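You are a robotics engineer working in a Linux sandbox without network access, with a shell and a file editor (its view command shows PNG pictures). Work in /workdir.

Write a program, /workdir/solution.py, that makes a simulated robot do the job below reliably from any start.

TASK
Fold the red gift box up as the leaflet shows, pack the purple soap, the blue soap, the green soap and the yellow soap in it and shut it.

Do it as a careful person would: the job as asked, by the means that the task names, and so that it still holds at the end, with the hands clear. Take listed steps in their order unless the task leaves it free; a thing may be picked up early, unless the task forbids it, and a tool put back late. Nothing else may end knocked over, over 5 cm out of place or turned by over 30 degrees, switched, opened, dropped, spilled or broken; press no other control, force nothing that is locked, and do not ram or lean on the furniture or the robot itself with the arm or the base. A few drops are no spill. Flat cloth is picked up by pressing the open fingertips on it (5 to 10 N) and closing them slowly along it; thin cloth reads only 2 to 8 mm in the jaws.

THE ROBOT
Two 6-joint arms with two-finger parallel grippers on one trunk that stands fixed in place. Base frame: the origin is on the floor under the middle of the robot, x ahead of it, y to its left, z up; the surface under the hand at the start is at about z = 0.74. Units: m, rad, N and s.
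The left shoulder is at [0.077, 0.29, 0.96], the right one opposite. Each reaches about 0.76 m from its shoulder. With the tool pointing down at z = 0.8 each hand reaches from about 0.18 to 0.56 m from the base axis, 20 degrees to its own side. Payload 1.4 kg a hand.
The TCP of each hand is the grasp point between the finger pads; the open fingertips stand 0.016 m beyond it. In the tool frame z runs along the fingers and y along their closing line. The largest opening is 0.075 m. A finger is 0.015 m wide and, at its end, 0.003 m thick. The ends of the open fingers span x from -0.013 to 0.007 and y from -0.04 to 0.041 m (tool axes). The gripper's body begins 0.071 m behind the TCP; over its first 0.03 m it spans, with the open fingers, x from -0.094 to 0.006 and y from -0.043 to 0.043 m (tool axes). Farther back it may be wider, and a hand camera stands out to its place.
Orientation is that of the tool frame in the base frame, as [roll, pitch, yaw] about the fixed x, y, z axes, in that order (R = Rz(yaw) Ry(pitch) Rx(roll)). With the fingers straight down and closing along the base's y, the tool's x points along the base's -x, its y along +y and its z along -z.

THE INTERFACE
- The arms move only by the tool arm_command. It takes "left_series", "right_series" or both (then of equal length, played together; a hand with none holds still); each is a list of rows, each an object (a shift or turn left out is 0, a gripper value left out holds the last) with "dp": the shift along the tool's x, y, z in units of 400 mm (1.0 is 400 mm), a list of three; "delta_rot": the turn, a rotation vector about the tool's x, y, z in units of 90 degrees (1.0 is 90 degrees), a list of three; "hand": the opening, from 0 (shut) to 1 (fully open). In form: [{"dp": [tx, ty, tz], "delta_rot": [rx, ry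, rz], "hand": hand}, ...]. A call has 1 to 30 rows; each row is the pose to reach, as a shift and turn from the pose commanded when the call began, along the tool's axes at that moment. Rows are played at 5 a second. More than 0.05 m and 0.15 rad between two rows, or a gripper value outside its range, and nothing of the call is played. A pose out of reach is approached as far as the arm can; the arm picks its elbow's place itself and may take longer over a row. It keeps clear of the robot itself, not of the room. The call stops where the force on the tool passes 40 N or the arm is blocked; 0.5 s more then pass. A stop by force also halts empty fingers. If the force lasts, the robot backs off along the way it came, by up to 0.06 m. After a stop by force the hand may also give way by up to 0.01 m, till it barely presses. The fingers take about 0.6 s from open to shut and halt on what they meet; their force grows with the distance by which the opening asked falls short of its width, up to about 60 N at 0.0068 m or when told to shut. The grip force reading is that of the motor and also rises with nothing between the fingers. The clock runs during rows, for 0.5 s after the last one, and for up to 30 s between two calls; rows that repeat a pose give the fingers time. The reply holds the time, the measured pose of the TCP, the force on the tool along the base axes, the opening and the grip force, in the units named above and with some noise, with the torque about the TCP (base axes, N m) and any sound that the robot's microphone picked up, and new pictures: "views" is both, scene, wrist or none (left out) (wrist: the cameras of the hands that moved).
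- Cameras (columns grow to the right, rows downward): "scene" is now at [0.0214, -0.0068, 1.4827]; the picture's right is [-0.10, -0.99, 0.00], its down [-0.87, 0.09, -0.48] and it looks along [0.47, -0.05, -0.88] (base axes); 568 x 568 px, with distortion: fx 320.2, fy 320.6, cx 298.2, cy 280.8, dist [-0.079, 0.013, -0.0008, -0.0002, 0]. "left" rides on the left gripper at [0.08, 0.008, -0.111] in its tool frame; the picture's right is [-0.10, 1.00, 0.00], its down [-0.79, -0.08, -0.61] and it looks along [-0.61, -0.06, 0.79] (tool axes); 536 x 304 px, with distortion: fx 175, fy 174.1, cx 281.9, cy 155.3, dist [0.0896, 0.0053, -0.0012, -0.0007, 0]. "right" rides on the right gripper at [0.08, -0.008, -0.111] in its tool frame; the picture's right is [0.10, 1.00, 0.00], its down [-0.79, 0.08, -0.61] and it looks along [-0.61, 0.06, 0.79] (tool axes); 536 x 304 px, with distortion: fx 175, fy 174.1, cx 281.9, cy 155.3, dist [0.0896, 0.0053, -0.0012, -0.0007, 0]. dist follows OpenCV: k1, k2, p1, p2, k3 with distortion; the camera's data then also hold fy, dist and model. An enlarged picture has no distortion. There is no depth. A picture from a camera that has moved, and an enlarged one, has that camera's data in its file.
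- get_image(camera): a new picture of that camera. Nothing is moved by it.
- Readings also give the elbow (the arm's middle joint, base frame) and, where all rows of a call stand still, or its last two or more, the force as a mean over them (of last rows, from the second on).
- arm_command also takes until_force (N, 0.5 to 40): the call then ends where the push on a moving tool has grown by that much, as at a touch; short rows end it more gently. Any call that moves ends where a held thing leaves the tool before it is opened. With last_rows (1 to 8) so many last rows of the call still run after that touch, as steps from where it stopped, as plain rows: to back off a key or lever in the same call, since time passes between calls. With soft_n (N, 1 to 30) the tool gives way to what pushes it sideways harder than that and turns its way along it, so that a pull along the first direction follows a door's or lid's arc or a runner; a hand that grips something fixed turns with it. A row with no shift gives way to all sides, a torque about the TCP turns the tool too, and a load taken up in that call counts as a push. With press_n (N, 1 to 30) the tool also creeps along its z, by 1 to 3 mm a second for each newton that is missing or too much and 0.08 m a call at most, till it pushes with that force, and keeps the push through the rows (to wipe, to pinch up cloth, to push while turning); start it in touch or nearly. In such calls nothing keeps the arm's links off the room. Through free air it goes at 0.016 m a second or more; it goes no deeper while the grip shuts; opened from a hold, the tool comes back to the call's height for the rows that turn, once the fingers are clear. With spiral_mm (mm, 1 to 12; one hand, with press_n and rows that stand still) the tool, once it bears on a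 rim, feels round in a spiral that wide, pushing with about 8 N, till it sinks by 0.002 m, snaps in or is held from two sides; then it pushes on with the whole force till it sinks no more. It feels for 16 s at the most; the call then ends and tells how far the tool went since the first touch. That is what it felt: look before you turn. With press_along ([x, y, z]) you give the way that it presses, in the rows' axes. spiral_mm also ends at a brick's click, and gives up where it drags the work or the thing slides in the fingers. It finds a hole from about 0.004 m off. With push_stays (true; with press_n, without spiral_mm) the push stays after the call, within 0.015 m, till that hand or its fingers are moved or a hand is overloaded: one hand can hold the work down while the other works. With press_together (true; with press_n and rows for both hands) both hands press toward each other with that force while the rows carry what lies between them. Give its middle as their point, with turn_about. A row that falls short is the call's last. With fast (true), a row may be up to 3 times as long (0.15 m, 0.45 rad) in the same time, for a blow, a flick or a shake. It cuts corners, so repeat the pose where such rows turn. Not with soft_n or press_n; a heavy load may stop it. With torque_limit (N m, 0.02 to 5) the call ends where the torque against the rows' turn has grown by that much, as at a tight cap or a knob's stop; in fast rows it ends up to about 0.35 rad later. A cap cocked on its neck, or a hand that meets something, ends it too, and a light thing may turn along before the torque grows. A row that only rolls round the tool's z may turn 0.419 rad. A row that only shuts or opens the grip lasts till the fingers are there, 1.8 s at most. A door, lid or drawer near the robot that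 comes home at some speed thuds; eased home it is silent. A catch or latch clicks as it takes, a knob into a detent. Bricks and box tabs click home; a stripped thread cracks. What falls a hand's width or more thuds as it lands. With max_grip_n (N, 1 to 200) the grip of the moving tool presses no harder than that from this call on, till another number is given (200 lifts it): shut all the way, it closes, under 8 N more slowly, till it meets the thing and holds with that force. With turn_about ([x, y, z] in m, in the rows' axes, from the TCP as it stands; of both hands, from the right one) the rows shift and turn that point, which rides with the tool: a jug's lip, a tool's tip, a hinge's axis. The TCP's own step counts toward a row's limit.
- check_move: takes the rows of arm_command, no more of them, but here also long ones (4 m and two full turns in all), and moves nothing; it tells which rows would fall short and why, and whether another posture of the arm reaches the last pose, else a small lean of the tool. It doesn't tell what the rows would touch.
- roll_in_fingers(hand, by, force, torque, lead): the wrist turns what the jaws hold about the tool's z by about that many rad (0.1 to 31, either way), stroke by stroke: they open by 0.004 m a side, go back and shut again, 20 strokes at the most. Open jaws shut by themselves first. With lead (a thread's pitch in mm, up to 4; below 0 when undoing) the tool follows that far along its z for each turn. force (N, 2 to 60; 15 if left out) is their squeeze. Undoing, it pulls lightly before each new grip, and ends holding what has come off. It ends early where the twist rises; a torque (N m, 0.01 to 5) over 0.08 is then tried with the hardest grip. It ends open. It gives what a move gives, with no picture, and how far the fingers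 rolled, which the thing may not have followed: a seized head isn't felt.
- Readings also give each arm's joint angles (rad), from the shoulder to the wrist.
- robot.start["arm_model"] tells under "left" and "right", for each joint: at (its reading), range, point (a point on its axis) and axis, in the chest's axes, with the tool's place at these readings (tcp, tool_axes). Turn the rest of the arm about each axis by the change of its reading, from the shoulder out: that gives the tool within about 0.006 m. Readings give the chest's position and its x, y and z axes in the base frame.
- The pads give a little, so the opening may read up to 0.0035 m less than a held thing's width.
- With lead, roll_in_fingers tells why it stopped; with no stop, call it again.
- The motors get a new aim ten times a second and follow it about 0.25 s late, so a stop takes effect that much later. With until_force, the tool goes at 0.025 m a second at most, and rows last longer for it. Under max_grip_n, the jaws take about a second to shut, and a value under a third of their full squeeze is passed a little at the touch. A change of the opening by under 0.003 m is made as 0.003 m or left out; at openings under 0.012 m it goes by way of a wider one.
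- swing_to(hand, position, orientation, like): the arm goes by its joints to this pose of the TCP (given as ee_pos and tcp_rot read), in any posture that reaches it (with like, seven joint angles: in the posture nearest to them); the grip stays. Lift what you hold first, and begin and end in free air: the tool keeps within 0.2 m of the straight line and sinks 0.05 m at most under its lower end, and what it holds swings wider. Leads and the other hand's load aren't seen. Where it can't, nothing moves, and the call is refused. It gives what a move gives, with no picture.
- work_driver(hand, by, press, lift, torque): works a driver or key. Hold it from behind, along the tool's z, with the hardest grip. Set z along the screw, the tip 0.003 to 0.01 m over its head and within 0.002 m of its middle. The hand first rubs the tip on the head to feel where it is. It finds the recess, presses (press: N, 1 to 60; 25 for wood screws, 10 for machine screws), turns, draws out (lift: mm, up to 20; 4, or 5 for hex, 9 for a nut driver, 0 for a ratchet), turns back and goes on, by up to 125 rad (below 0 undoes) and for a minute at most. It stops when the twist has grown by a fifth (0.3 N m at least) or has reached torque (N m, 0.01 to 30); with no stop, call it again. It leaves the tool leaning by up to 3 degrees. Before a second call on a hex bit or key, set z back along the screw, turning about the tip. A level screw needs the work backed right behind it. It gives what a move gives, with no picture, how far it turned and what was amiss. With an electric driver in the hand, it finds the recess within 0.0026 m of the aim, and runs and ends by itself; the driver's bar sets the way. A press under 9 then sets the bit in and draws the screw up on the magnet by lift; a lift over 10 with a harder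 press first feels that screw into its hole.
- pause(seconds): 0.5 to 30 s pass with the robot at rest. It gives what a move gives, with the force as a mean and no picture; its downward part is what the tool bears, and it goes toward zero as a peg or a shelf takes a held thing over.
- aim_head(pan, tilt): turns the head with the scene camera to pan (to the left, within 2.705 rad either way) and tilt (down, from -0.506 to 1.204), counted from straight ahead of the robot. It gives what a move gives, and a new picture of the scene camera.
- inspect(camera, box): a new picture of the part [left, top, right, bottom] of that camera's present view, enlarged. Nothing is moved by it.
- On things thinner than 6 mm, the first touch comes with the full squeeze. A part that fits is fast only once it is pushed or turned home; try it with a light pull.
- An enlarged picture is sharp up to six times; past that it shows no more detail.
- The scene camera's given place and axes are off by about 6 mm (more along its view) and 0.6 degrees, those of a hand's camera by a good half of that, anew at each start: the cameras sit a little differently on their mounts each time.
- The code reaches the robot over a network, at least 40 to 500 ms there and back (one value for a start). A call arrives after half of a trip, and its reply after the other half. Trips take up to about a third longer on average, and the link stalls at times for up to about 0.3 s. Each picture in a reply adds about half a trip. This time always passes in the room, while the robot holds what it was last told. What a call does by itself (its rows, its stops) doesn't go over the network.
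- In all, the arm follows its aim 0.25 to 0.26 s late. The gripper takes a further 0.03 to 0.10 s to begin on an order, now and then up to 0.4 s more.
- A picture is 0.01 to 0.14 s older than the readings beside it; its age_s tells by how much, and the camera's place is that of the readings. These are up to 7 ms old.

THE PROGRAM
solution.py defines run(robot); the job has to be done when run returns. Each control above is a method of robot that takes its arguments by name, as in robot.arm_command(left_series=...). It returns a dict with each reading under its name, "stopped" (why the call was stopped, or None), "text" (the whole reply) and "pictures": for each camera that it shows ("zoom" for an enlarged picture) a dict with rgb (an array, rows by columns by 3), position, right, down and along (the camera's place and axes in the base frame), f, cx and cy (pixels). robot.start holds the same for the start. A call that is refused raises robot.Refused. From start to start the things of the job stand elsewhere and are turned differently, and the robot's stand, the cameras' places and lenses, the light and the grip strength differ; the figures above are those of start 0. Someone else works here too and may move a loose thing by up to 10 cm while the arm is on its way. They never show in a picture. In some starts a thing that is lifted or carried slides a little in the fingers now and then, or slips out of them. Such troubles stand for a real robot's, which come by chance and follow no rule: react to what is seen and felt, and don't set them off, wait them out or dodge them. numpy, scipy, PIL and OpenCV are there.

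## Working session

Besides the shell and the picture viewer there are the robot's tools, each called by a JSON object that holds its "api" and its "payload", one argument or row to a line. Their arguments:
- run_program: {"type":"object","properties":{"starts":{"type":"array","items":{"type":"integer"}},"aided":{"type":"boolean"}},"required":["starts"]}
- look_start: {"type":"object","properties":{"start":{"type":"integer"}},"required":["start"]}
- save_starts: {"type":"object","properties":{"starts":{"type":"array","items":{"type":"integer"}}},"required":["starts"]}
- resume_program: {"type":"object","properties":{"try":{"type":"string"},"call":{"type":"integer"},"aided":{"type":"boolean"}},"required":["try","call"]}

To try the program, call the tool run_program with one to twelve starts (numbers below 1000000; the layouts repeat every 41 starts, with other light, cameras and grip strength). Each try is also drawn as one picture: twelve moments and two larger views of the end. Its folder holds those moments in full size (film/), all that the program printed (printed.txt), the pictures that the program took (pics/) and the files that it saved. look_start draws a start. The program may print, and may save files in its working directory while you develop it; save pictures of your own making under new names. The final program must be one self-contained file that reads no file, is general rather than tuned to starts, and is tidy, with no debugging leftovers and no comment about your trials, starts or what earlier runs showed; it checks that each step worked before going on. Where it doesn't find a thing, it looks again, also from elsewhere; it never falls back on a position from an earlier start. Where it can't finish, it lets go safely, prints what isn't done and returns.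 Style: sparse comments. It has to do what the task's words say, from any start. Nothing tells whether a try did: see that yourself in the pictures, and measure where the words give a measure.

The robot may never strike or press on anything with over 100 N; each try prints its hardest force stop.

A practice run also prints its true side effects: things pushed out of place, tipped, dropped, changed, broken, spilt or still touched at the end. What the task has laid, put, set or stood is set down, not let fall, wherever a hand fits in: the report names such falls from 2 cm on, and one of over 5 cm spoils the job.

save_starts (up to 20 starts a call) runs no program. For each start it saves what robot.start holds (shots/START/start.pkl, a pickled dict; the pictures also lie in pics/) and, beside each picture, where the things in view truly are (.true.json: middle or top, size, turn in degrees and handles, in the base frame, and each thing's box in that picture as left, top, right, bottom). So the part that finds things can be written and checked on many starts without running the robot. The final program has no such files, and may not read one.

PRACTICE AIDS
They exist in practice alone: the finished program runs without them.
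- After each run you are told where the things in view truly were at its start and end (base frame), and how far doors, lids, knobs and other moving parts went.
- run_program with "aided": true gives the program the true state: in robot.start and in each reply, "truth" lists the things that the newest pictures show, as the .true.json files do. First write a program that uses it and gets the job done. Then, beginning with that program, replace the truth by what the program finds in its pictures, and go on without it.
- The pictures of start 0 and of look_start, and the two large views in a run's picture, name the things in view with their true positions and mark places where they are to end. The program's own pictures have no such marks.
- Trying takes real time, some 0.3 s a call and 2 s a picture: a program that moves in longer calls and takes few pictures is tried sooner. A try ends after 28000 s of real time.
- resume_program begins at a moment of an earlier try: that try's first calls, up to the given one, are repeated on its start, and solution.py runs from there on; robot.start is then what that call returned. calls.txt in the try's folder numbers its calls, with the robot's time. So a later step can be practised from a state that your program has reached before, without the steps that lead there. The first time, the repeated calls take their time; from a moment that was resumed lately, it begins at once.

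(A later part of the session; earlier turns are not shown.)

```bash
cd /workdir; cat src/l_soap.py; cat src/i_plan.py
```

```text
SPOTS = [(x, y) for y in (42, -25) for x in (-40, 40)]
OPEN_FOR_SOAP, SHUT_ON_SOAP, OFF_SOAP = 0.07, 0.03, 0.055


def soap_grips():
    """Poses of a hand in a soap's axes; the jaws close across its width."""
    flip, tilt, along = every((0, 180), range(-49, 50, 7), (-0.013, 0, 0.013))
    R = turn(flip[:, None] * DEG * UP) @ turn(tilt[:, None] * DEG * EY) @ np.diag([-1.0, 1, -1])
    height = -0.005 + 0.007 * np.abs(np.sin(tilt * DEG))
    return pose(np.c_[along, 0 * along, height], R), -np.abs(tilt) / 14 - np.abs(along) * 100


def stances(T, rolls, pitches=(0,)):
    """A soap at T, also tipped a little with one edge still down."""
    roll, pitch = every(rolls, pitches) * DEG
    R = turn(roll[:, None] * EX) @ turn(pitch[:, None] * EY)
    return T @ pose(UP * (np.abs(R[:, 2]) @ SOAP / 2 - SOAP[2] / 2)[:, None], R), -(np.abs(roll) + np.abs(pitch)) * 12


def soap_points(T):
    return apply(T, every((-0.5, -0.17, 0.17, 0.5), (-0.5, 0, 0.5), (-0.5,)).T * SOAP)


def lowest_way(rig, name, hand, postures, grip):
    """The hand's poses by way of these postures, each as low as is clear; or None."""
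    arm = rig.arm[hand]
    counts = np.abs(np.diff(postures, axis=0)).max(1) / 0.1 + np.linalg.norm(np.diff(arm.at(postures)[:, :3, 3], axis=0), axis=1) / 0.025
    poses = arm.at(np.concatenate([np.linspace(a, b, int(n) + 3) for a, b, n in zip(postures, postures[1:], counts)]))
    under = np.array([soap_points(T) for T in poses @ inv(grip)])
    drop = UP * (TABLE - under[..., 2].min(1))[:, None]
    poses, under = shifted(poses, drop), under + drop[:, None]
    if rig.room.depth(under.mean(1)).min() < 0.03:
        return None
    blocks = rig.box.blocks() + rig.room.soap_blocks([name]) + rig.room.fixtures
    heights = np.full(len(poses), np.inf)
    for height in (0.015, 0.036, 0.066, 0.085):
        todo = np.flatnonzero(np.isinf(heights))
        todo = todo[distances(under[todo] + height * UP, blocks).min(1) > 0.012 + 0.013 * (height < 0.03)] if len(todo) else todo
        if len(todo):
            heights[todo[rig.merit(hand, shifted(poses[todo], height * UP), SOAP[1], without=[name]) > 1]] = height
    if np.isinf(heights).any():
        return None
    heights = np.max([np.pad(heights, 2, "edge")[i:i + len(heights)] for i in range(5)], 0)
    return shifted(poses, heights[:, None] * UP)


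def carry_way(rig, name, hand, first, last, grip):
    """A way from above the soap to above its goal: straight, or round what stands between."""
    a, b = rig.arm[hand].solve(np.array([first, last]))
    middle, aside = rig.arm[hand].at((a + b) / 2), np.cross(UP, unit(gap(first, last)[:3] + 1e-6))
    for detour in (None, 0.06, -0.06, 0.12, -0.12, 0.19, -0.19):
        via = [] if detour is None else [rig.arm[hand].solve(shifted(middle, detour * aside))]
        way = lowest_way(rig, name, hand, np.array([a, *via, b]), grip)
        if way is not None:
            return way
    return None


def plan_carry(rig, name, start, goals, likings):
    """The best way to take a soap to one of these poses: the hand, its poses on the way and the goal."""
    grips, liking = soap_grips()
    starts, start_liking = stances(start, (0, -11, 11))
    options = []
    for hand in SIDE:
        merit = rig.merit(hand, starts[:, None] @ grips, OPEN_FOR_SOAP, without=[name], touching=True)
        value = np.where(merit > 0, np.minimum(merit, 8) + start_liking[:, None] + liking, -99)
        mine = []
        for g in np.argsort(-value.max(0))[:max(24, 6000 // len(goals))]:
            s = np.argmax(value[:, g])
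            if value[s, g] < -90:
                break
            merit = rig.merit(hand, goals @ grips[g], OFF_SOAP, without=[name], touching=True)
            total = np.where(merit > 0, np.minimum(merit, 8) + likings + value[s, g], -99)
            mine += [(total[k], hand, g, s, k) for k in np.argsort(-total)[:2] if total[k] > -90]
        options += sorted(mine, reverse=True)[:14]
    for _, hand, g, s, k in sorted(options, reverse=True):
        first, last = starts[s] @ grips[g], goals[k] @ grips[g]
        way = carry_way(rig, name, hand, first, last, grips[g])
        if way is not None:
            return hand, first, way, last, goals[k]
    return None


def carry(rig, name, hand, first, way, last, goal):
    def holding():
        return SOAP[1] - 0.007 < rig.width(hand) < SOAP[1] + 0.008

    rig.travel(hand, shifted(first, 0.05 * UP), OPEN_FOR_SOAP)
    offset = soap_offset(rig, name, hand)
    if offset is not None:
        first = offset @ first
        down = between(shifted(first, 0.05 * UP), first, 0.015) + [first] + [(first, SHUT_ON_SOAP)] * 4
        across = between(first, way[0], 0.015) + list(way[1:])
        lower = between(way[-1], shifted(last, 0.001 * UP), 0.012) + [last]
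        if all(rig.play({hand: rows}) and holding() for rows in (down, across, lower)):
            rig.play({hand: [(last, OFF_SOAP)] * 4 + between(last, shifted(last, 0.07 * UP), 0.02)})
            rig.room.soaps[name] = level(goal, TABLE + 2 * HALF_CARD * in_tray(rig.box, goal))
        else:
            if holding():
                rig.move(hand, shifted(rig.where(hand), -0.08 * UP), step=0.008, until_force=12)
            rig.back_off(hand)
    rig.stand_aside(hand)
    see_soaps(rig)


def packed(box, T):
    """Whether a soap lies flat in the tray and leaves room for the wings and the flap."""
    P = apply(inv(box.T), soap_points(T)) / MM
    return np.abs(P[:, 0]).max() < 82 and P[:, 1].min() > -64 and P[:, 1].max() < 83 and P[:, 2].max() < 8


def table_spots(rig, name, passed):
    """Poses on the table that are clear of the other soaps and of these points."""
    room = rig.room
    middle = apply(inv(room.edge), [0.4, 0, 0])[1]
    depth, along, yaw = every(np.arange(0.045, 0.42, 0.025), middle + np.arange(-0.7, 0.7, 0.025), np.arange(0, 180, 30) * DEG)
    P = apply(room.edge, np.c_[depth, along, 0 * depth + SOAP[2] / 2])
    reach = np.min([np.hypot(P[:, 0] - 0.06, P[:, 1] - y) for y in (-0.3, 0.3)], 0)
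    near = (reach < 0.66) & (P[:, 0] > 0.26) & (distances(P, room.fixtures) > 0.08) & (room.depth(P) > 0.044)
    spots = pose(P[near], turn(yaw[near, None] * UP))
    P = np.array([soap_points(T) for T in spots])
    clear = cKDTree(passed[:, :2]).query(P[..., :2], distance_upper_bound=0.1)[0].min(1) > 0.022
    clear &= distances(P, room.soap_blocks([name])).min(1) > 0.028
    return spots[clear], reach[near][clear]


def set_down_at(rig, name, spots, liking):
    best = np.argsort(-liking)[:120]
    goals = np.concatenate([spots[best], spots[best] @ pose(R=turn(np.pi * UP))])
    plan = plan_carry(rig, name, rig.room.soaps[name], goals, np.tile(liking[best], 2)) if len(best) else None
    if plan:
        carry(rig, name, *plan)
    return bool(plan)


def park(rig, name, passed, toward):
    """Takes a soap to a free spot that is easy to reach and near the given point."""
    spots, reach = table_spots(rig, name, passed)
    return set_down_at(rig, name, spots, -np.maximum(reach - 0.48, 0) * 40 - np.linalg.norm(spots[:, :2, 3] - toward[:2], axis=1) * 15)


def draw_nearer(rig, name):
    """Draws a soap that no hand can take hold of toward the robot."""
    T, room = rig.room.soaps[name], rig.room
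    R = leaning(rig.rng, 4000, 68)
    poses = resting(T[:3, 3] + UP * SOAP[2] / 2 + np.zeros((len(R), 3)), R)
    blocks = rig.box.blocks() + room.soap_blocks([name]) + room.fixtures
    options = []
    for hand in SIDE:
        merit = rig.merit(hand, poses, 0, touching=True)
        ways = np.argsort(-merit)[:60]
        shoulder = unit([0.06 - T[0, 3], 0.3 * SIDE[hand] - T[1, 3], 0])
        for angle, length in every(np.arange(-60, 61, 15) * DEG, (0.03, 0.06, 0.09, 0.12)).T:
            shift = length * turn(angle * UP) @ shoulder
            P = soap_points(T) + UP * 0.003 + np.linspace(0.3, 1, 6)[:, None, None] * shift
            if distances(P, blocks).min() > 0.012 and room.depth(T[:3, 3] + shift) > 0.05:
                both = np.minimum(merit[ways], rig.merit(hand, shifted(poses[ways], shift), 0, touching=True))
                if both.max() > 0:
                    options.append((min(both.max(), 8) + shift @ shoulder * 100, hand, ways[np.argmax(both)], tuple(shift)))
    if not options:
        return False
    _, hand, k, shift = max(options)
    press(rig, hand, poses[k], 7, np.array(shift))
    rig.stand_aside(hand)
    room.soaps[name] = shifted(T, shift)
    see_soaps(rig)
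    return True


def clear_the_table(rig, now, later, toward):
    """Moves the soaps that lie where the box or the fingers will pass now, if it can be out of the later way too."""
    tree = cKDTree(now[:, :2])
    for _ in range(12):
        names = [name for name, T in rig.room.soaps.items()
                 if tree.query(soap_points(T)[:, :2])[0].min() < 0.012 and not (rig.box.angles["back"] > 20 and in_tray(rig.box, T))]
        names.sort(key=lambda name: rig.room.soaps[name][0, 3])
        if not (any(park(rig, name, later, toward) for name in names) or any(park(rig, name, now, toward) for name in names)
                or any(draw_nearer(rig, name) for name in names)):
            return


def free_spots(rig, name):
    """Poses in the tray that are clear of the other soaps, with how much they are liked."""
    box, goals, likings = rig.box, [], []
    for (x, y), flip in itertools.product(SPOTS, (0, np.pi)):
        T = pose(box.point(x, y, 3) + UP * SOAP[2] / 2, box.T[:3, :3] @ turn(flip * UP))
        if distances(soap_points(T) + 0.005 * UP, rig.room.soap_blocks([name])).min() > 0.002:
            poses, liking = stances(T, (0, -12, 12), (0, -9, 9, -18, 18))
            goals.append(poses)
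            likings.append(liking)
    return (np.concatenate(goals), np.concatenate(likings)) if goals else None


def pack_one(rig, name):
    spots = free_spots(rig, name)
    plan = spots and plan_carry(rig, name, rig.room.soaps[name], *spots)
    if plan:
        carry(rig, name, *plan)
    return bool(plan)


def hand_on(rig, name):
    """Takes a soap to a spot from which it can be packed, or else nearer to such a spot."""
    rim, goals = rim_of(rig.box), free_spots(rig, name)
    inside = apply(rig.box.T, every(*[np.arange(-0.1, 0.11, 0.02)] * 2, (0,)).T)
    spots, _ = table_spots(rig, name, np.r_[rim[rim[:, 2] < TABLE + 0.06], inside])
    grips, liking = soap_grips()
    handy = []
    for hand in SIDE if goals and len(spots) else ():
        ends = rig.merit(hand, goals[0][:, None] @ grips, OFF_SOAP, without=[name], touching=True)
        for g in np.argsort(-np.minimum(ends.max(0), 6) - liking)[:min(8, (ends.max(0) > 1).sum())]:
            merit = rig.merit(hand, spots @ grips[g], OPEN_FOR_SOAP, without=[name], touching=True)
            last = goals[0][np.argmax(ends[:, g])] @ grips[g]
            handy += [k for k in rig.rng.permutation(np.flatnonzero(merit > 7))[:12]
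                      if carry_way(rig, name, hand, spots[k] @ grips[g], last, grips[g]) is not None]
    if not handy:
        return False
    tree = cKDTree(spots[handy, :2, 3])
    away, now = tree.query(spots[:, :2, 3])[0], tree.query(rig.room.soaps[name][:2, 3])[0]
    nearer = away < now - 0.04
    return set_down_at(rig, name, spots[handy], np.zeros(len(handy))) or set_down_at(rig, name, spots[nearer], -30 * away[nearer])


def pack(rig):
    for _ in range(30):
        see_box(rig)
        names = [name for name, T in rig.room.soaps.items() if not packed(rig.box, T)]
        if not names:
            return
        names.sort(key=lambda name: np.linalg.norm(rig.room.soaps[name][:2, 3] - rig.box.T[:2, 3]))
        if not any(way(rig, name) for way in (pack_one, hand_on, draw_nearer) for name in names):
            break
    raise Failed("the soaps are not all in the box")
AMPLE, GOOD = 15, 5
BULK = np.r_[N_FINGERS - 4, N_FINGERS + np.array([1, 7, 9, 10]), N_HAND + np.array([0, 2, 4, 6])]


def loads_at(place, loads):
    return np.concatenate([loads[..., :3] @ place[:3, :3].T, loads[..., 3:] @ place[:3, :3].T], -1)


def in_reach(rig, hand, path, place, steps):
    """The ways of a path that the hand can reach: their numbers, merits, postures and postures to ask for."""
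    arm = rig.arm[hand]
    poses = place @ path.poses[:, steps]
    q = arm.solve(poses)
    off_edge = np.where(poses[..., 2, 3] < TABLE + 0.012, rig.room.depth(poses[..., :3, 3]) / MM - 8, 99)
    merit = np.minimum(path.spare, np.minimum(leeway(arm.asked(q)), off_edge).min(1))
    ways = np.flatnonzero(merit > 0)
    q = q[ways]
    asked = q + give(hand, q, loads_at(place, path.loads[ways][:, steps]))
    strain = np.linalg.norm((arm.at(asked) - poses[ways])[..., :3, 3], axis=-1)
    # A tightly folded arm reads its force badly.
    unfolded = np.where(path.loads[ways][:, steps, 2] < -10, (2.7 - q[..., 2]) * 25, 99)
    ease = np.minimum.reduce([leeway(arm.asked(asked)), (0.095 - strain) * 500, unfolded])
    return ways, np.minimum(merit[ways], ease.min(1)), q, asked


def in_the_clear(rig, hand, path, place, steps, most, soaps, moving=()):
    """The best of those ways, rated also for what the arm might run into, with their spheres."""
    ways, merit, q, asked = in_reach(rig, hand, path, place, steps)
    wrist = links(hand, q)[0] @ np.r_[WRIST, 1]
    near = np.minimum(distances(wrist[..., :3], rig.room.fixtures + ROBOT_BLOCKS).min(1) / MM - 40, merit)
    best = np.argsort(-np.minimum(near, AMPLE) - 0.3 * path.liking[ways])[:most]
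    best = best[near[best] > 0]
    ways, merit = ways[best], merit[best]
    true, asked = (spheres(hand, p[best], path.openings[steps]) for p in (q, asked))
    spare = np.minimum.reduce([rig.room.off_fixtures(true), off_itself(true), off_itself(asked) + 0.003])
    if soaps:
        spare = np.minimum(spare, 2 * off_things(true, soaps, False))
    for i, step in enumerate(steps):
        arm = true[:, i, N_HAND:] - place[:3, 3]
        blocks = [TOP] + path.boxes[step].blocks(moving)
        spare[:, i] = np.minimum(spare[:, i], (distances(arm @ place[:3, :3], blocks) - LINK_RADII - 0.008).min(-1))
    merit = np.minimum(merit, spare.min(1) / MM)
    return tuple(v[merit > 0] for v in (ways, merit, true, asked))


def box_fits(room, corners, place):
    """Millimetres between the box and the fixtures, or by which it is safely on the table."""
    clear = distances(apply(place, corners), room.fixtures + ROBOT_BLOCKS[1:]).min() / MM
    return min(clear, room.depth(place[:3, 3]) / MM - 75)


def best_pair(liking, merit, arms, i, j, rounds):
    """Of the pairs of ways i and j, the best once the room between the arms is counted in."""
    (true_a, asked_a), (true_b, asked_b) = arms
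    merit = np.minimum(merit, apart(asked_a[:, :, BULK][i], RADII[BULK], asked_b[:, :, BULK][j], RADII[BULK]).min(1) / MM - 11)
    order = np.argsort(-(merit + liking))
    order, best = order[merit[order] > 0], (-9, 0)
    for k in np.array_split(order[:20 * rounds], rounds):
        if not len(k) or merit[k[0]] + liking[k[0]] < best[0] + 1:
            break
        for P, Q, margin in ((true_a, true_b, 8), (asked_a, asked_b, 5)):
            merit[k] = np.minimum(merit[k], apart(P[i[k]], RADII, Q[j[k]], RADII).min(1) / MM - margin)
        best = max(best, max(zip(np.where(merit[k] > 0, merit[k] + liking[k], -9), k)))
    return best


def best_way(rig, job, place, soaps=(), thorough=False):
    """Score, working hand, and the numbers of its way and of the helper's."""
    best = (-9, None, 0, 0)
    limit = min(AMPLE, box_fits(rig.room, job.corners, place))
    steps = np.union1d(spaced(len(job.work.boxes), 24), job.keys) if thorough else job.keys
    care = 3 if thorough else 1
    for hand in SIDE if limit > 0 else ():
        a, merit_a, *arm_a = in_the_clear(rig, hand, job.work, place, steps, 30 * care, soaps, job.moving)
        if not len(a) or (np.minimum(merit_a, limit) + job.work.liking[a]).max() < best[0]:
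            continue
        b, merit_b, *arm_b = in_the_clear(rig, OTHER[hand], job.helper, place, steps, 80 * care, soaps)
        i, j = np.nonzero(np.abs(job.work.line[a, None] - job.helper.line[b]) < 0.025)
        liking = job.work.liking[a[i]] + job.helper.liking[b[j]]
        merit = np.minimum(np.minimum(merit_a[i], merit_b[j]), limit)
        keep = np.argsort(-(merit + liking))[:900 * care]
        i, j = i[keep], j[keep]
        score, k = best_pair(liking[keep], merit[keep], (arm_a, arm_b), i, j, 4 * care ** 2)
        if score > best[0]:
            best = (score, hand, a[i[k]], b[j[k]])
    return best


def places_around(room, box, turnable):
    """Places for the box on a grid over the table, and what it costs to get there."""
    start = apply(inv(room.edge), box.T[:3, 3])
    square = np.arctan2(-room.edge[1, 0], -room.edge[0, 0])
    square += np.pi * (abs(wrap(box.yaw - square)) > np.pi / 2)
    yaws = square + np.arange(-45, 46, 11.25) * DEG if turnable else [box.yaw]
    depth, along, yaw = every(np.arange(0.095, 0.31, 0.025), start[1] + np.arange(-8, 9) * 0.045, yaws)
    places = pose(apply(room.edge, np.c_[depth, along, 0 * depth]) * [1, 1, 0], turn(yaw[:, None] * UP))
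    cost = np.hypot(depth - start[0], along - start[1]) / 0.06 + np.abs(wrap(yaw - box.yaw)) / 0.5
    near = np.linalg.norm(places[:, :2, 3] - [0.25, 0], axis=1) < 0.48
    return places[near], cost[near]


def find_place(rig, jobs, box, soaps=(), allowed=None):
    """The place that suits the next job, and as many as can be of those after it."""
    places, cost = places_around(rig.room, box, can_turn(box))
    value = np.full(len(places), -99.0)
    for k in np.argsort(cost):
        if cost[k] > 10 + 3 * min(len(jobs) - 1, 3) - value.max():
            break
        if allowed and not allowed(places[k]):
            continue
        score = best_way(rig, jobs[0], places[k], soaps)[0]
        value[k] = min(score, 10) - cost[k] - 20 * (score < 0)
        for job in jobs[1:4] if score > 4 and value[k] + 9 > value.max() else ():
            if best_way(rig, job, places[k], soaps)[0] < GOOD + 1:
                break
            value[k] += 3
    best = (-99, None)
    for k in np.argsort(-value)[:12]:
        if value[k] < max(best[0], -25):
            break
        quick, sure = (min(best_way(rig, jobs[0], places[k], soaps, thorough)[0], 10) for thorough in (False, True))
        if sure > 0 and value[k] + sure - quick > best[0]:
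            best = (value[k] + sure - quick, places[k])
    return best[1]


def can_turn(box):
    return any(55 < box.angles[name] < 110 for name in ("side+", "side-"))
```

```bash
cd /workdir; cat src/g_rig.py; cat dev/dry.py; cat dev/harness.py
```

```text
class Rig:
    """Moves the hands to true poses and keeps them clear of the room."""

    def __init__(self, robot):
        self.robot, self.reply = robot, robot.start
        self.arm = {hand: Arm(hand, robot.start) for hand in SIDE}
        self.asked = {hand: self.arm[hand].read(robot.start) for hand in SIDE}
        self.opening = {hand: robot.start[hand + "_opening"] for hand in SIDE}
        self.trim = {hand: np.zeros(3) for hand in SIDE}
        self.room, self.box, self.clicks, self.halted = Room(), None, 0, set()
        self.white = {camera: white_of(picture) for camera, picture in robot.start["pictures"].items()}
        self.scene, self.skew, self.last_look = None, np.eye(4), None
        self.rng = np.random.default_rng(0)

    def call(self, name, **arguments):
        reply = getattr(self.robot, name)(**arguments)
        if "left_ee_pos" in reply:
            self.reply = reply
        self.clicks += reply["text"].count("click")
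        return reply

    def where(self, hand):
        """A load bends the joints further than their readings show."""
        arm = self.arm[hand]
        read = arm.read(self.reply)
        bent = joints(hand, self.asked[hand]) - joints(hand, read)
        return arm.at(arm.solve(arm.true(read)) - UNSEEN_GIVE * bent)

    def aim(self, hand):
        return shifted(self.arm[hand].true(self.asked[hand]), -self.trim[hand])

    def posture(self, hand):
        return self.arm[hand].solve(self.where(hand))

    def width(self, hand):
        return self.reply[hand + "_opening"]

    def body(self, hand):
        return spheres(hand, self.posture(hand), self.width(hand))

    def balls(self):
        return np.concatenate([np.c_[self.body(hand), RADII] for hand in SIDE])

    def loaded(self, hand, T, force, torque=(0, 0, 0)):
        """The pose to ask for so that the soft arm, standing at T, exerts this force and torque."""
        q = self.arm[hand].solve(T)
        return self.arm[hand].at(q + give(hand, q, np.concatenate(np.broadcast_arrays(force, torque), -1)))

    def force_for(self, hand, T, shift):
        """The change of force that moves the fingertips so far."""
        return np.linalg.solve((self.loaded(hand, T, 0.1 * np.eye(3)) - self.loaded(hand, T, 0 * UP))[:, :3, 3], 0.1 * shift)

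    def rows(self, hand, steps):
        start, out = self.asked[hand] @ inv(TIP), []
        for T, opening in steps:
            step = inv(start) @ T @ inv(TIP)
            out.append({"dp": (step[:3, 3] / 0.4).tolist(), "delta_rot": (rotvec(step) / (np.pi / 2)).tolist(),
                        "hand": float(np.clip(opening / JAWS, 0, 1))})
        return out

    def play(self, paths, **options):
        """Plays lists of poses, or of (pose, opening), for one hand or both. Tells whether all went through."""
        steps = {hand: [(self.asked[hand], self.opening[hand])] for hand in paths}
        for row in zip(*paths.values()):
            goals = {hand: item if isinstance(item, tuple) else (item, steps[hand][-1][1])
                     for hand, item in zip(paths, row)}
            ways = {hand: gap(steps[hand][-1][0], self.arm[hand].order(shifted(T, self.trim[hand])))
                    for hand, (T, _) in goals.items()}
            n = int(max(max(np.linalg.norm(d[:3]) / 0.046, np.linalg.norm(d[3:]) / 0.145) for d in ways.values())) + 1
            for hand, d in ways.items():
                steps[hand] += [(nudged(steps[hand][-1][0], d * (i + 1) / n), goals[hand][1]) for i in range(n)]
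        first, tries = 1, 0
        while first < max(map(len, steps.values())):
            part = {hand: steps[hand][first:first + 30] for hand in paths}
            leads = {hand: between(self.asked[hand], part[hand][0][0], 0.047, 0.147) for hand in paths}
            extra = max(map(len, leads.values())) - 1
            for hand in paths:
                lead = [leads[hand][min(i, len(leads[hand]) - 1)] for i in range(extra)]
                part[hand] = ([(T, part[hand][0][1]) for T in lead] + part[hand])[:30]
            reply = self.call("arm_command", **{h + "_series": self.rows(h, part[h]) for h in paths}, **options)
            cut = reply["stopped"] or "out of reach" in reply["text"] or "now the measured" in reply["text"]
            for hand in paths:
                self.asked[hand], self.opening[hand] = part[hand][-1]
                if cut:
                    self.asked[hand] = self.arm[hand].read(reply)
                    self.halted.add(hand)
            slip = re.search(r"row (\d+) [^\n]*held thing left", reply["text"])
            if slip and tries < 4:
                first, tries = first + max(0, int(slip[1]) - 1 - extra), tries + 1
            elif cut:
                return False
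            else:
                first += 30 - extra
        return True

    def move(self, hand, T, opening=None, step=0.04, rest=0, **options):
        opening = self.opening[hand] if opening is None else opening
        path = between(self.aim(hand), T, step, min(step * 5, 0.14)) + [T] * rest
        return self.play({hand: [(T, opening) for T in path]}, **options)

    def merit(self, hand, poses, opening, box=None, alone=False, without=(), touching=False):
        """Millimetres of room to spare for each pose."""
        q = self.arm[hand].solve(poses)
        merit = leeway(self.arm[hand].asked(q))
        able = merit > 0
        if not able.any():
            return merit
        others = [] if alone else [self.body(OTHER[hand])]
        spare = self.room.clearance(spheres(hand, q[able], opening), box or self.box, others, without, touching)
        merit[able] = np.minimum(merit[able], spare / MM)
        return merit

    def travel(self, hand, T, opening=None):
        """Goes to T by a clear way, and notes how far the arm sags there."""
        opening = self.opening[hand] if opening is None else opening
        arm, other = self.arm[hand], self.body(OTHER[hand])
        if hand in self.halted:
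            # After a stop, only a reading in free air tells what the arm is now told.
            self.asked[hand], self.trim[hand] = arm.read(self.reply), np.zeros(3)
            self.halted.remove(hand)
        widest = max(opening, self.width(hand))
        start, goal = arm.solve(self.aim(hand)), arm.solve(T)

        def spare(q):
            P = spheres(hand, q, widest)
            ahead = dot(P[:, N_HAND + 2] - P[:, -1], unit(P[:, -1] - [0.06, 0.3 * SIDE[hand], 0.96]))
            return np.minimum(self.room.clearance(P, self.box, [other]), ahead - 0.06)

        for margin in (0.02, 0.008, 0.0):
            way = find_way(start, goal, spare, margin, self.rng)
            if way:
                break
        else:
            raise Failed(f"there is no clear way for the {hand} hand")
        path = []
        for a, b in zip(way, way[1:]):
            poses = arm.at(np.linspace(a, b, 80))
            last = poses[0]
            for this, following in zip(poses, poses[1:]):
                d = gap(last, following)
                if np.linalg.norm(d[:3]) > 0.045 or np.linalg.norm(d[3:]) > 0.14:
                    path.append(this)
                    last = this
            path.append(poses[-1])
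        self.trim[hand] *= UP
        arrived = self.play({hand: [(pose, opening) for pose in path]})
        if arrived:
            self.trim[hand] = np.clip(self.trim[hand] + (T - self.where(hand))[:3, 3], -0.012, 0.012) * UP
        return arrived

    def stand_aside(self, *hands):
        """Takes the hands where they hide least of the work from the head's camera."""
        sights = np.concatenate([self.box.corners()] + [np.tile(T[:3, 3], (5, 1)) for T in self.room.soaps.values()])
        for hand in hands or sorted(SIDE, key=lambda hand: -self.where(hand)[2, 3]):
            way, reach, z = every(np.arange(-10, 100, 15) * DEG, (0.16, 0.22, 0.28), (0.95, 1.02, 1.09))
            out = np.c_[np.cos(way), SIDE[hand] * np.sin(way), 0 * way]
            poses = pose([0.06, 0.3 * SIDE[hand], 0] + out * reach[:, None] + UP * z[:, None], frame(-UP, -out))
            q = self.arm[hand].solve(poses)
            hides = [hidden(self.scene.T[:3, 3], sights, np.c_[P, RADII + 0.03]).mean() for P in spheres(hand, q, JAWS)]
            merit = self.merit(hand, poses, JAWS)
            value = np.minimum(merit, 15) - 200 * (merit < 2) - 100 * np.array(hides) - 9 * (np.abs(way) < 0.3)
            best = np.argmax(value - 4 * np.abs(q - self.posture(hand)).max(1))
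            if np.abs(q[best] - self.posture(hand)).max() > 0.1:
                self.travel(hand, poses[best])

    def back_off(self, *hands):
        """Lets go and lifts the hands straight up from wherever they have got to."""
        for hand in hands:
            T = self.where(hand)
            opening = min(JAWS, self.width(hand) + 0.012) if self.width(hand) > 0.002 else 0
            self.play({hand: [(T, opening)] * 3 + [shifted(backed(T, d), 2 * d * UP) for d in (0.005, 0.012, 0.02)]},
                      max_grip_n=200)
# kinematic dry run of the whole program: python dev/dry.py STARTS...
exec(open('/workdir/dev/fake.py').read())
import time,traceback
short=lambda n:n.replace('front ear','fe').replace('back ear','be')
class Bot:
    class Refused(Exception): pass
    def __init__(s,n): s.start=start(n); s.r={k:v for k,v in s.start.items() if k!='pictures'}; s.rows=0; s.calls=0
    def arm_command(s,**k):
        r=dict(s.r,stopped=None,text="click" if k.get("max_grip_n")==200 else "",heard=""); s.calls+=1
        for h in SIDE:
            S=k.get(h+'_series')
            if not S: continue
            assert 1<=len(S)<=30
            T0=pose(r[h+'_ee_pos'],Rotation.from_euler('xyz',r[h+'_tcp_rot']).as_matrix()); last=T0
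            for row in S:
                T=T0@pose(np.array(row['dp'])*0.4,turn(np.array(row['delta_rot'])*np.pi/2)); d=gap(last,T); last=T
                assert np.linalg.norm(d[:3])<=0.05 and np.linalg.norm(d[3:])<=0.15,d
                if leeway(joints(h,T@TIP))<-4: OUT.append('REACH!')
            r[h+'_ee_pos']=T[:3,3]; r[h+'_tcp_rot']=Rotation.from_matrix(T[:3,:3]).as_euler('xyz'); w=S[-1]['hand']*JAWS; r[h+'_opening']=0.044 if abs(w-SHUT_ON_SOAP)<1e-6 and CARRY else w
        s.rows+=len(k.get('left_series') or k['right_series']); s.r=r; return r
CARRY=False; OUT=[]
def survey(rig):
    f=fake(N); rig.room=f.room; rig.box=f.box; rig.scene=view_of(rig,"scene",rig.robot.start["pictures"]["scene"]); rig.stand_aside()
def calibrate(rig,hand): pass
def see_box(rig,names=()): rig.stand_aside()
def see_soaps(rig): pass
def box_still_there(rig): return True
def soap_offset(rig,name,hand): return np.eye(4)
def edge_xy(rig,p): return '%.0f,%.0f'%tuple((apply(inv(rig.room.edge),p)[:2]-[0,apply(inv(rig.room.edge),LAY[N%41]['T'][:3,3])[1]])*1e3)
def wrap_(name,f):
    old=globals()[name]
    def g(*a,**k):
        global CARRY
        OUT.append(f(*a,**k)); CARRY=name=='carry'; return old(*a,**k)
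    globals()[name]=g
wrap_('perform',lambda rig,job,h,a,b:short(list(job.after)[0])+h[0].upper())
wrap_('tow_box',lambda rig,g:'tow[%s]'%edge_xy(rig,g[:3,3])); wrap_('drag_blank',lambda rig,g:'drag[%s]'%edge_xy(rig,g[:3,3]))
wrap_('carry',lambda rig,n,h,f,w,l,g:'%s%d%s(%s;%.0f/%.0f/%.0f)'%('PACK' if in_tray(rig.box,g) else 'park',n,h[0].upper(),'' if in_tray(rig.box,g) else edge_xy(rig,g[:3,3]),lean_of(f),lean_of(l),np.arccos(min(1,g[2,2]))/DEG))
wrap_('press',lambda rig,h,T,f,s=0:'prs%d,%.1f'%(lean_of(T),abs(T[:3,0]@rig.box.T[:3,1])) if f>20 else '')
wrap_('draw_nearer',lambda rig,n:'draw%d'%n)
Stroke.miss=lambda k:np.zeros(3); Stroke.bear=lambda k,h:0; Rig.where=lambda s,h:s.aim(h)
JOBS=nominal_jobs(); nominal_jobs=lambda:JOBS
_mk={}
for _n in list(MAKERS): MAKERS[_n]=lambda box,name,rng:JOBS[name]
if __name__=='__main__':
  for N in map(int,sys.argv[1:]):
    OUT.clear(); t=time.time(); b=Bot(N); rig=Rig(b)
    try: do_the_job(rig); OUT.append('OK')
    except Failed as e: OUT.append('FAILED '+str(e))
    print(N,' '.join(OUT),'| rows %d calls %d %.0fs'%(b.rows,b.calls,time.time()-t),flush=True)
    pickle.dump((rig.room,rig.box.T,rig.box.angles),open(f'/tmp/dry{N}.pkl','wb'))
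import pickle,base64,time,traceback
np.set_printoptions(precision=3,suppress=True,linewidth=200)
NAMES={'right side':'side+','left side':'side-','right front ear':'front ear+','left front ear':'front ear-','right back ear':'back ear+','left back ear':'back ear-','front wall':'front','wall top':'rim','inner wall':'inner','back wall':'back','lid':'lid','right lid wing':'wing+','left lid wing':'wing-','lid flap':'flap'}
short=lambda n:n.replace('front ear','fe').replace('back ear','be')
LOGF=open('log.txt','w'); OBS=[]; BRIEF=[]; T_START=time.time()
def log(*a): print(*a,file=LOGF,flush=True)
def brief(s): BRIEF.append(s); log('##',s)
G=globals()
def hook(name,owner=None):
    def deco(f):
        old=getattr(owner,name) if owner else G.get(name)
        g=lambda *a,**k:f(old,*a,**k)
        if owner: setattr(owner,name,g)
        else: G[name]=g
    return deco
Rig.n=0; Rig.watch=None; Rig.truth=None
@hook('call',Rig)
def _(old,s,name,**k):
    r=old(s,name,**k); s.n+=1
    more=[l for l in r['text'].split('\n') if not l.startswith(('left_','right_','chest','head pan','clock')) and 'joints allow' not in l and not l.startswith('stops so far')]
    if more and name=='arm_command':
        log('  !',s.n,' | '.join(more)[:260]); t=' '.join(more)
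        BRIEF.append('!%d:'%s.n+('slip' if 'held thing' in t else 'reach' if 'out of reach' in t else 'stop' if r['stopped'] else t.replace('heard: ','')[:14]))
    if 'truth' in r and r.get('pictures'): s.truth=r['truth']
    return r
def true_box(s,prior):
    T={t['name'][13:] or 'box':t for t in s.truth if t['name'].startswith('red')}; A={NAMES[k]:v['now'] for k,v in T.items() if k in NAMES}; P=prior.T
    if 'box' in T: c=T['box']['centre']; P=lying(c[0],c[1],T['box']['yaw']*DEG)
    B=prior.but(A,P)
    if 'back' not in A and 'lid' in T:
        c=T['lid']['centre']; l=B.angles['lid']*DEG; y=apply(inv(P),c)[1]-0.0865
        B=B.but({'back':(np.arctan2(c[2]-0.7415,y)-np.arctan2(0.0816*np.sin(l),0.048+0.0816*np.cos(l)))/DEG})
    return B,set(A),T.get('box',{}).get('tilt',0)
def true_soaps(s): return [pose(t['centre'],turn([0,0,t['yaw']*DEG])) for t in s.truth if t['name']=='soap']
def fmt(B,names): return ','.join('%.0f'%B.angles[n] for n in names)
def keep(s,tag,pic,**more):
    OBS.append(dict(tag=tag,n=s.n,pic={**{k:v for k,v in pic.items() if k!='rgb'},'png':cv2.imencode('.png',pic['rgb'][:,:,::-1])[1].tobytes()},truth=s.truth,balls=s.balls(),skew=s.skew,white=s.white,room=pickle.dumps(s.room.__dict__),
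        prior=s.box and (s.box.T,s.box.angles),reply={k:v for k,v in s.reply.items() if k not in('pictures','truth')},arm={h:(s.arm[h].errors,s.arm[h].mount) for h in SIDE},**more))
TAG=['survey',()]
@hook('view_of')
def _(old,s,camera,picture=None):
    if picture is not None and camera!='scene': return old(s,camera,picture)
    picture=picture or picture_of(s,camera)
    keep(s,TAG[0],picture,camera=camera,names=TAG[1]); return old(s,camera,picture)
def picture_of(s,camera): return s.call('get_image',camera=camera)['pictures'][camera]
def tagged(name,tag):
    @hook(name)
    def _(old,s,*a):
        was=TAG[:]; TAG[:]=tag,a[0] if a else ()
        try: return old(s,*a)
        finally: TAG[:]=was
for _a in(('see_box','box'),('see_soaps','soaps'),('box_still_there','still'),('soap_offset','hover'),('calibrate','cal')): tagged(*_a)
Rig.world=np.eye(4)
@hook('survey')
def _(old,s):
    old(s); r=s.room; f=inv(r.edge)@r.leaflet[0][0]
    if s.truth: s.world=s.box.T@inv(true_box(s,s.box)[0].T)
    log('survey edge %.0f %.1f deep %.0f ends %.0f %.0f leaflet %.0f %.0f'%(r.edge[:3,3]@r.edge[:3,0]*1e3,np.arctan2(r.edge[1,0],r.edge[0,0])/DEG,r.deep*1e3,r.ends[0]*1e3,r.ends[1]*1e3,f[0,3]*1e3-100,f[1,3]*1e3),'skew',(gap(np.eye(4),s.skew)*1e3).round(),'world',(gap(inv(s.world)@s.box.T,s.box.T)*1e3).round())
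@hook('see_box')
def _(old,s,names=()):
    was=s.box; mf=[]; keepf=G['find_box']
    def fb(*a): r=keepf(*a); mf.append(round(float(r[1]),2)); return r
    G['find_box']=fb
    try: old(s,names)
    finally: G['find_box']=keepf
    B=s.box; d=gap(was.T,B.T); X,seen,tilt=true_box(s,B) if s.truth else (B,set(),0); e=gap(s.world@X.T,B.T)
    log('  box',s.n,edge_xy(s,B.T),'moved',(B.T[:3,:3].T@d[:3]*1e3).round()[:2],'%.1f'%(d[5]/DEG),'err',(e[:2]*1e3).round(),'%.1f'%(e[5]/DEG),mf,'tilt %s'%tilt if tilt else '',' '.join('%s %.0f%s'%(short(n),B.angles[n],'/%.0f'%X.angles[n] if n in seen else '') for n in CREASES if max(abs(B.angles[n]),abs(X.angles[n]))>1))
    names=list(names)
    if names: BRIEF[-1]+='='+fmt(B,names[:3] if 'side' not in names[0] else names[:1])
    bad=[short(n)+'%.0f/%.0f'%(B.angles[n],X.angles[n]) for n in seen if abs(B.angles[n]-X.angles[n])>9]
    if bad: brief('VIS[%s]'%' '.join(bad))
@hook('see_soaps')
def _(old,s):
    was=dict(s.room.soaps); old(s); S=true_soaps(s) if s.truth else []
    for n,T in s.room.soaps.items():
        m=np.linalg.norm(gap(was[n],T)[:2]) if n in was else 1; U=min(S+[T@pose([1,0,0])],key=lambda U:np.linalg.norm((s.world@U)[:2,3]-T[:2,3])); e=gap(s.world@U,T)
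        if m>0.006 or 0.006<np.linalg.norm(e[:3])<0.9: log('  soap',n,edge_xy(s,T),'moved %.0f'%(m*1e3),'err',(e[:3]*1e3).round(),'%.0f'%(wrap(e[5],np.pi)/DEG),[t['tilt'] for t in s.truth or [] if t['name']=='soap' and t['tilt']])
@hook('box_still_there')
def _(old,s):
    r=old(s)
    if not r: brief('boxmoved')
    return r
@hook('soap_offset')
def _(old,s,n,h):
    r=old(s,n,h); T=s.room.soaps[n]
    if r is None: brief('soapgone')
    else: d=gap(T,r@T); log('     offset',(T[:3,:3].T@d[:3]*1e3).round()[:2],'%.0f'%(d[5]/DEG))
    return r
CALS=[]
@hook('fit_camera')
def _(old,*a): r=old(*a); CALS.append(round(r[1]*1e3,1)); return r
@hook('calibrate')
def _(old,s,h):
    CALS.clear(); old(s,h); a=s.arm[h]
    log('cal',h,len(a.views),(a.errors[:6]/DEG).round(1),(a.errors[6:9]*1e3).round(1),(a.errors[12:]*1e3).round(1),'res',*[round(1e3*np.linalg.norm((a.camera(r)@inv(a.mount)-v@inv(a.mount))[:3,3]),1) for r,v in a.views],'mf',*CALS)
    brief('cal%d'%len(a.views))
def state(s): return pickle.dumps({**{k:v for k,v in s.__dict__.items() if k not in('robot','reply','arm','room','box','truth','watch','job','scene','last_look')},'scene':{k:s.scene.__dict__[k] for k in('T','f','centre','dist','size')},'arm':{h:s.arm[h].__dict__ for h in SIDE},'room':s.room.__dict__,'box':(s.box.T,s.box.angles)})
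def checkpoint(s,tag):
    open(f'ck{s.n}.pkl','wb').write(state(s)); log('CK',s.n,tag,'t=%.0f clock=%.0f'%(time.time()-T_START,s.reply['clock'])); pickle.dump(OBS,open('obs.pkl','wb'))
def restore(s):
    d=pickle.loads(base64.b64decode(STATE))
    for h in SIDE: s.arm[h].__dict__.update(d['arm'][h])
    s.room.__dict__.update(d.pop('room')); s.box=Box(*d.pop('box')); d.pop('arm'); s.scene=View.__new__(View); s.scene.__dict__.update(d.pop('scene')); s.__dict__.update(d)
def where_in(s,h):
    B=s.box.T; W=inv(B)@s.where(h); return (W[:3,3]*1000+[0,0,1.5])
RAW=[]
@hook('advance',Stroke)
def _(old,k,end):
    s=k.rig; job=s.job; W=k.work; R=s.box.T[:3,:3].T; i=lambda v:' '.join('%d'%round(x) for x in v)
    for e in [*range(k.done+CHUNK,end,CHUNK),end]:
        old(k,e); miss=k.miss(); j=e-1; mark=W.marks.get(e,''); t=''; B=None
        if k.helpers and AIDED and (WATCH==2 and mark not in('table','press') and k.loads[k.hand][j].any() or WATCH and (mark in('held','deepest','squeezed','latch','ajar') or W.grips.get(e)==200) or WATCH==3):
            s.truth=None; picture_of(s,'scene'); tr=s.truth or []; B,seen,tilt=true_box(s,s.box) if tr else (s.box,set(),0)
            if not set(job.moving)<=seen: picture_of(s,k.hand); s.truth=tr+[x for x in s.truth or [] if x['name'] not in {y['name'] for y in tr}]; B,seen,tilt=true_box(s,s.box)
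            t='true %s d %s%s'%(','.join('%.0f'%B.angles[n] if n in seen else '?' for n in job.moving+[n for n in ALSO if n not in job.moving]),(R@(s.world@B.T-s.box.T)[:3,3]*1000).round()[:2],' tilt %s'%tilt if tilt else '')
        log('    ',s.n,j,mark,fmt(W.boxes[j],job.moving) if k.helpers else '',t,'w%.0f e[%s] L[%s] x[%s] F[%s] t%.0f'%(s.width(k.hand)*1e3,i(-R@miss*1000),i(R@k.loads[k.hand][j,:3]),i(R@k.extra),i(R@s.reply[k.hand+'_force']),s.trim[k.hand][2]*1e3),
            *['| e[%s] F[%s] t%.0f'%(i(R@(s.where(o)-k.poses[o][j])[:3,3]*1000),i(R@s.reply[o+'_force']),s.trim[o][2]*1e3) for o in k.helpers])
Rig.job=None
@hook('perform')
def _(old,s,job,h,a,b):
    checkpoint(s,'before '+job.moving[0]); z=job.work.poses[a,len(job.work.boxes)//3]; p=job.helper.poses[b,9]
    log('  job',job.moving[0],h,'z',z[:3,2].round(2),'x',z[:3,0].round(1),'p',(z[:2,3]*1e3).round(),'| pin',(p[:2,3]*1e3).round(),p[:3,2].round(2),'from',fmt(s.box,job.moving))
    BRIEF.append(short(job.moving[-1] if len(job.moving)==1 else {3:job.moving[0],5:'roll'}[len(job.moving)] if 'lid' not in job.after or job.after['lid']<60 else 'lid')+h[0].upper())
    s.job=job; old(s,job,h,a,b); s.job=None
def edge_xy(s,T): return '%.0f,%.0f,%.0f'%(*(apply(inv(s.room.edge),T[:3,3])[:2]*1e3),wrap(np.arctan2(T[1,0],T[0,0])-np.arctan2(s.room.edge[1,0],s.room.edge[0,0])-np.pi)/DEG)
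for _name in('tow_box','drag_blank'):
    @hook(_name)
    def _(old,s,goal,_name=_name): checkpoint(s,_name); log('  ',_name,edge_xy(s,s.box.T),'->',edge_xy(s,goal)); BRIEF.append(_name[:3]); old(s,goal)
@hook('carry')
def _(old,s,n,h,f,w,l,g):
    checkpoint(s,'carry'); log('  carry',n,h,edge_xy(s,s.room.soaps[n]),'->',edge_xy(s,g),'leans %.0f %.0f tip %.0f'%(lean_of(f),lean_of(l),np.arccos(min(1,g[2,2]))/DEG)); old(s,n,h,f,w,l,g)
    d=gap(g,s.room.soaps[n]); brief('%s%s(%.0f)'%('PK' if in_tray(s.box,g) else 'pk',h[0].upper(),np.linalg.norm(d[:2])*1e3)); log('     off',(g[:3,:3].T@d[:3]*1e3).round(),'%.0f'%(wrap(d[5],np.pi)/DEG))
@hook('press')
def _(old,s,h,T,f,shift=0*UP):
    if shift.any(): return old(s,h,T,f,shift)
    W=inv(s.box.T)@T; log('  press',h,(W[:3,3]*1e3).round(),'z',W[:3,2].round(2),'x',W[:3,0].round(2)); BRIEF.append('prs'); old(s,h,T,f)
    if AIDED: picture_of(s,'scene'); log('     true',fmt(true_box(s,s.box)[0],['front','rim','inner']))
@hook('draw_nearer')
def _(old,s,n):
    T=s.room.soaps[n]; r=old(s,n)
    if r: brief('draw(%.0f)'%(np.linalg.norm(gap(T,s.room.soaps[n])[:2])*1e3))
    return r
@hook('plan_places')
def _(old,s,jobs):
    if not hasattr(s,'plan'): s.plan=old(s,jobs)
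    log('plan',[(short(n),edge_xy(s,P@HOME)) for n,(P,_) in s.plan.items()]); return s.plan
def run(robot):
    if STATE:
        for h in(*SIDE,'scene'): robot.start.setdefault('pictures',{}).setdefault(h,dict(position=[0,0,0],right=[1,0,0],down=[0,1,0],along=[0,0,1],rgb=np.uint8(np.random.rand(8,8,3)*200)))
    G['AIDED']='truth' in robot.start; s=Rig(robot)
    if STATE: restore(s); G['survey']=G['calibrate']=lambda *a:None
    try: MAIN(s); brief('DONE')
    except (Failed,robot.Refused) as e: brief('FAILED %s'%e); log(traceback.format_exc())
    except Exception: brief('ERROR '+traceback.format_exc()[-700:])
    pickle.dump(OBS,open('obs.pkl','wb'))
    if LOOK_AWAY:
        try: s.robot.aim_head(pan=2.6,tilt=-0.4)
        except Exception: pass
    print(' '.join(BRIEF),'| n=%d clock=%.0f t=%.0f'%(s.n,s.reply['clock'],time.time()-T_START))
CHUNK=99; LOOK_AWAY=False; WATCH=1; ALSO=[]; MAIN=lambda s:do_the_job(s)
```

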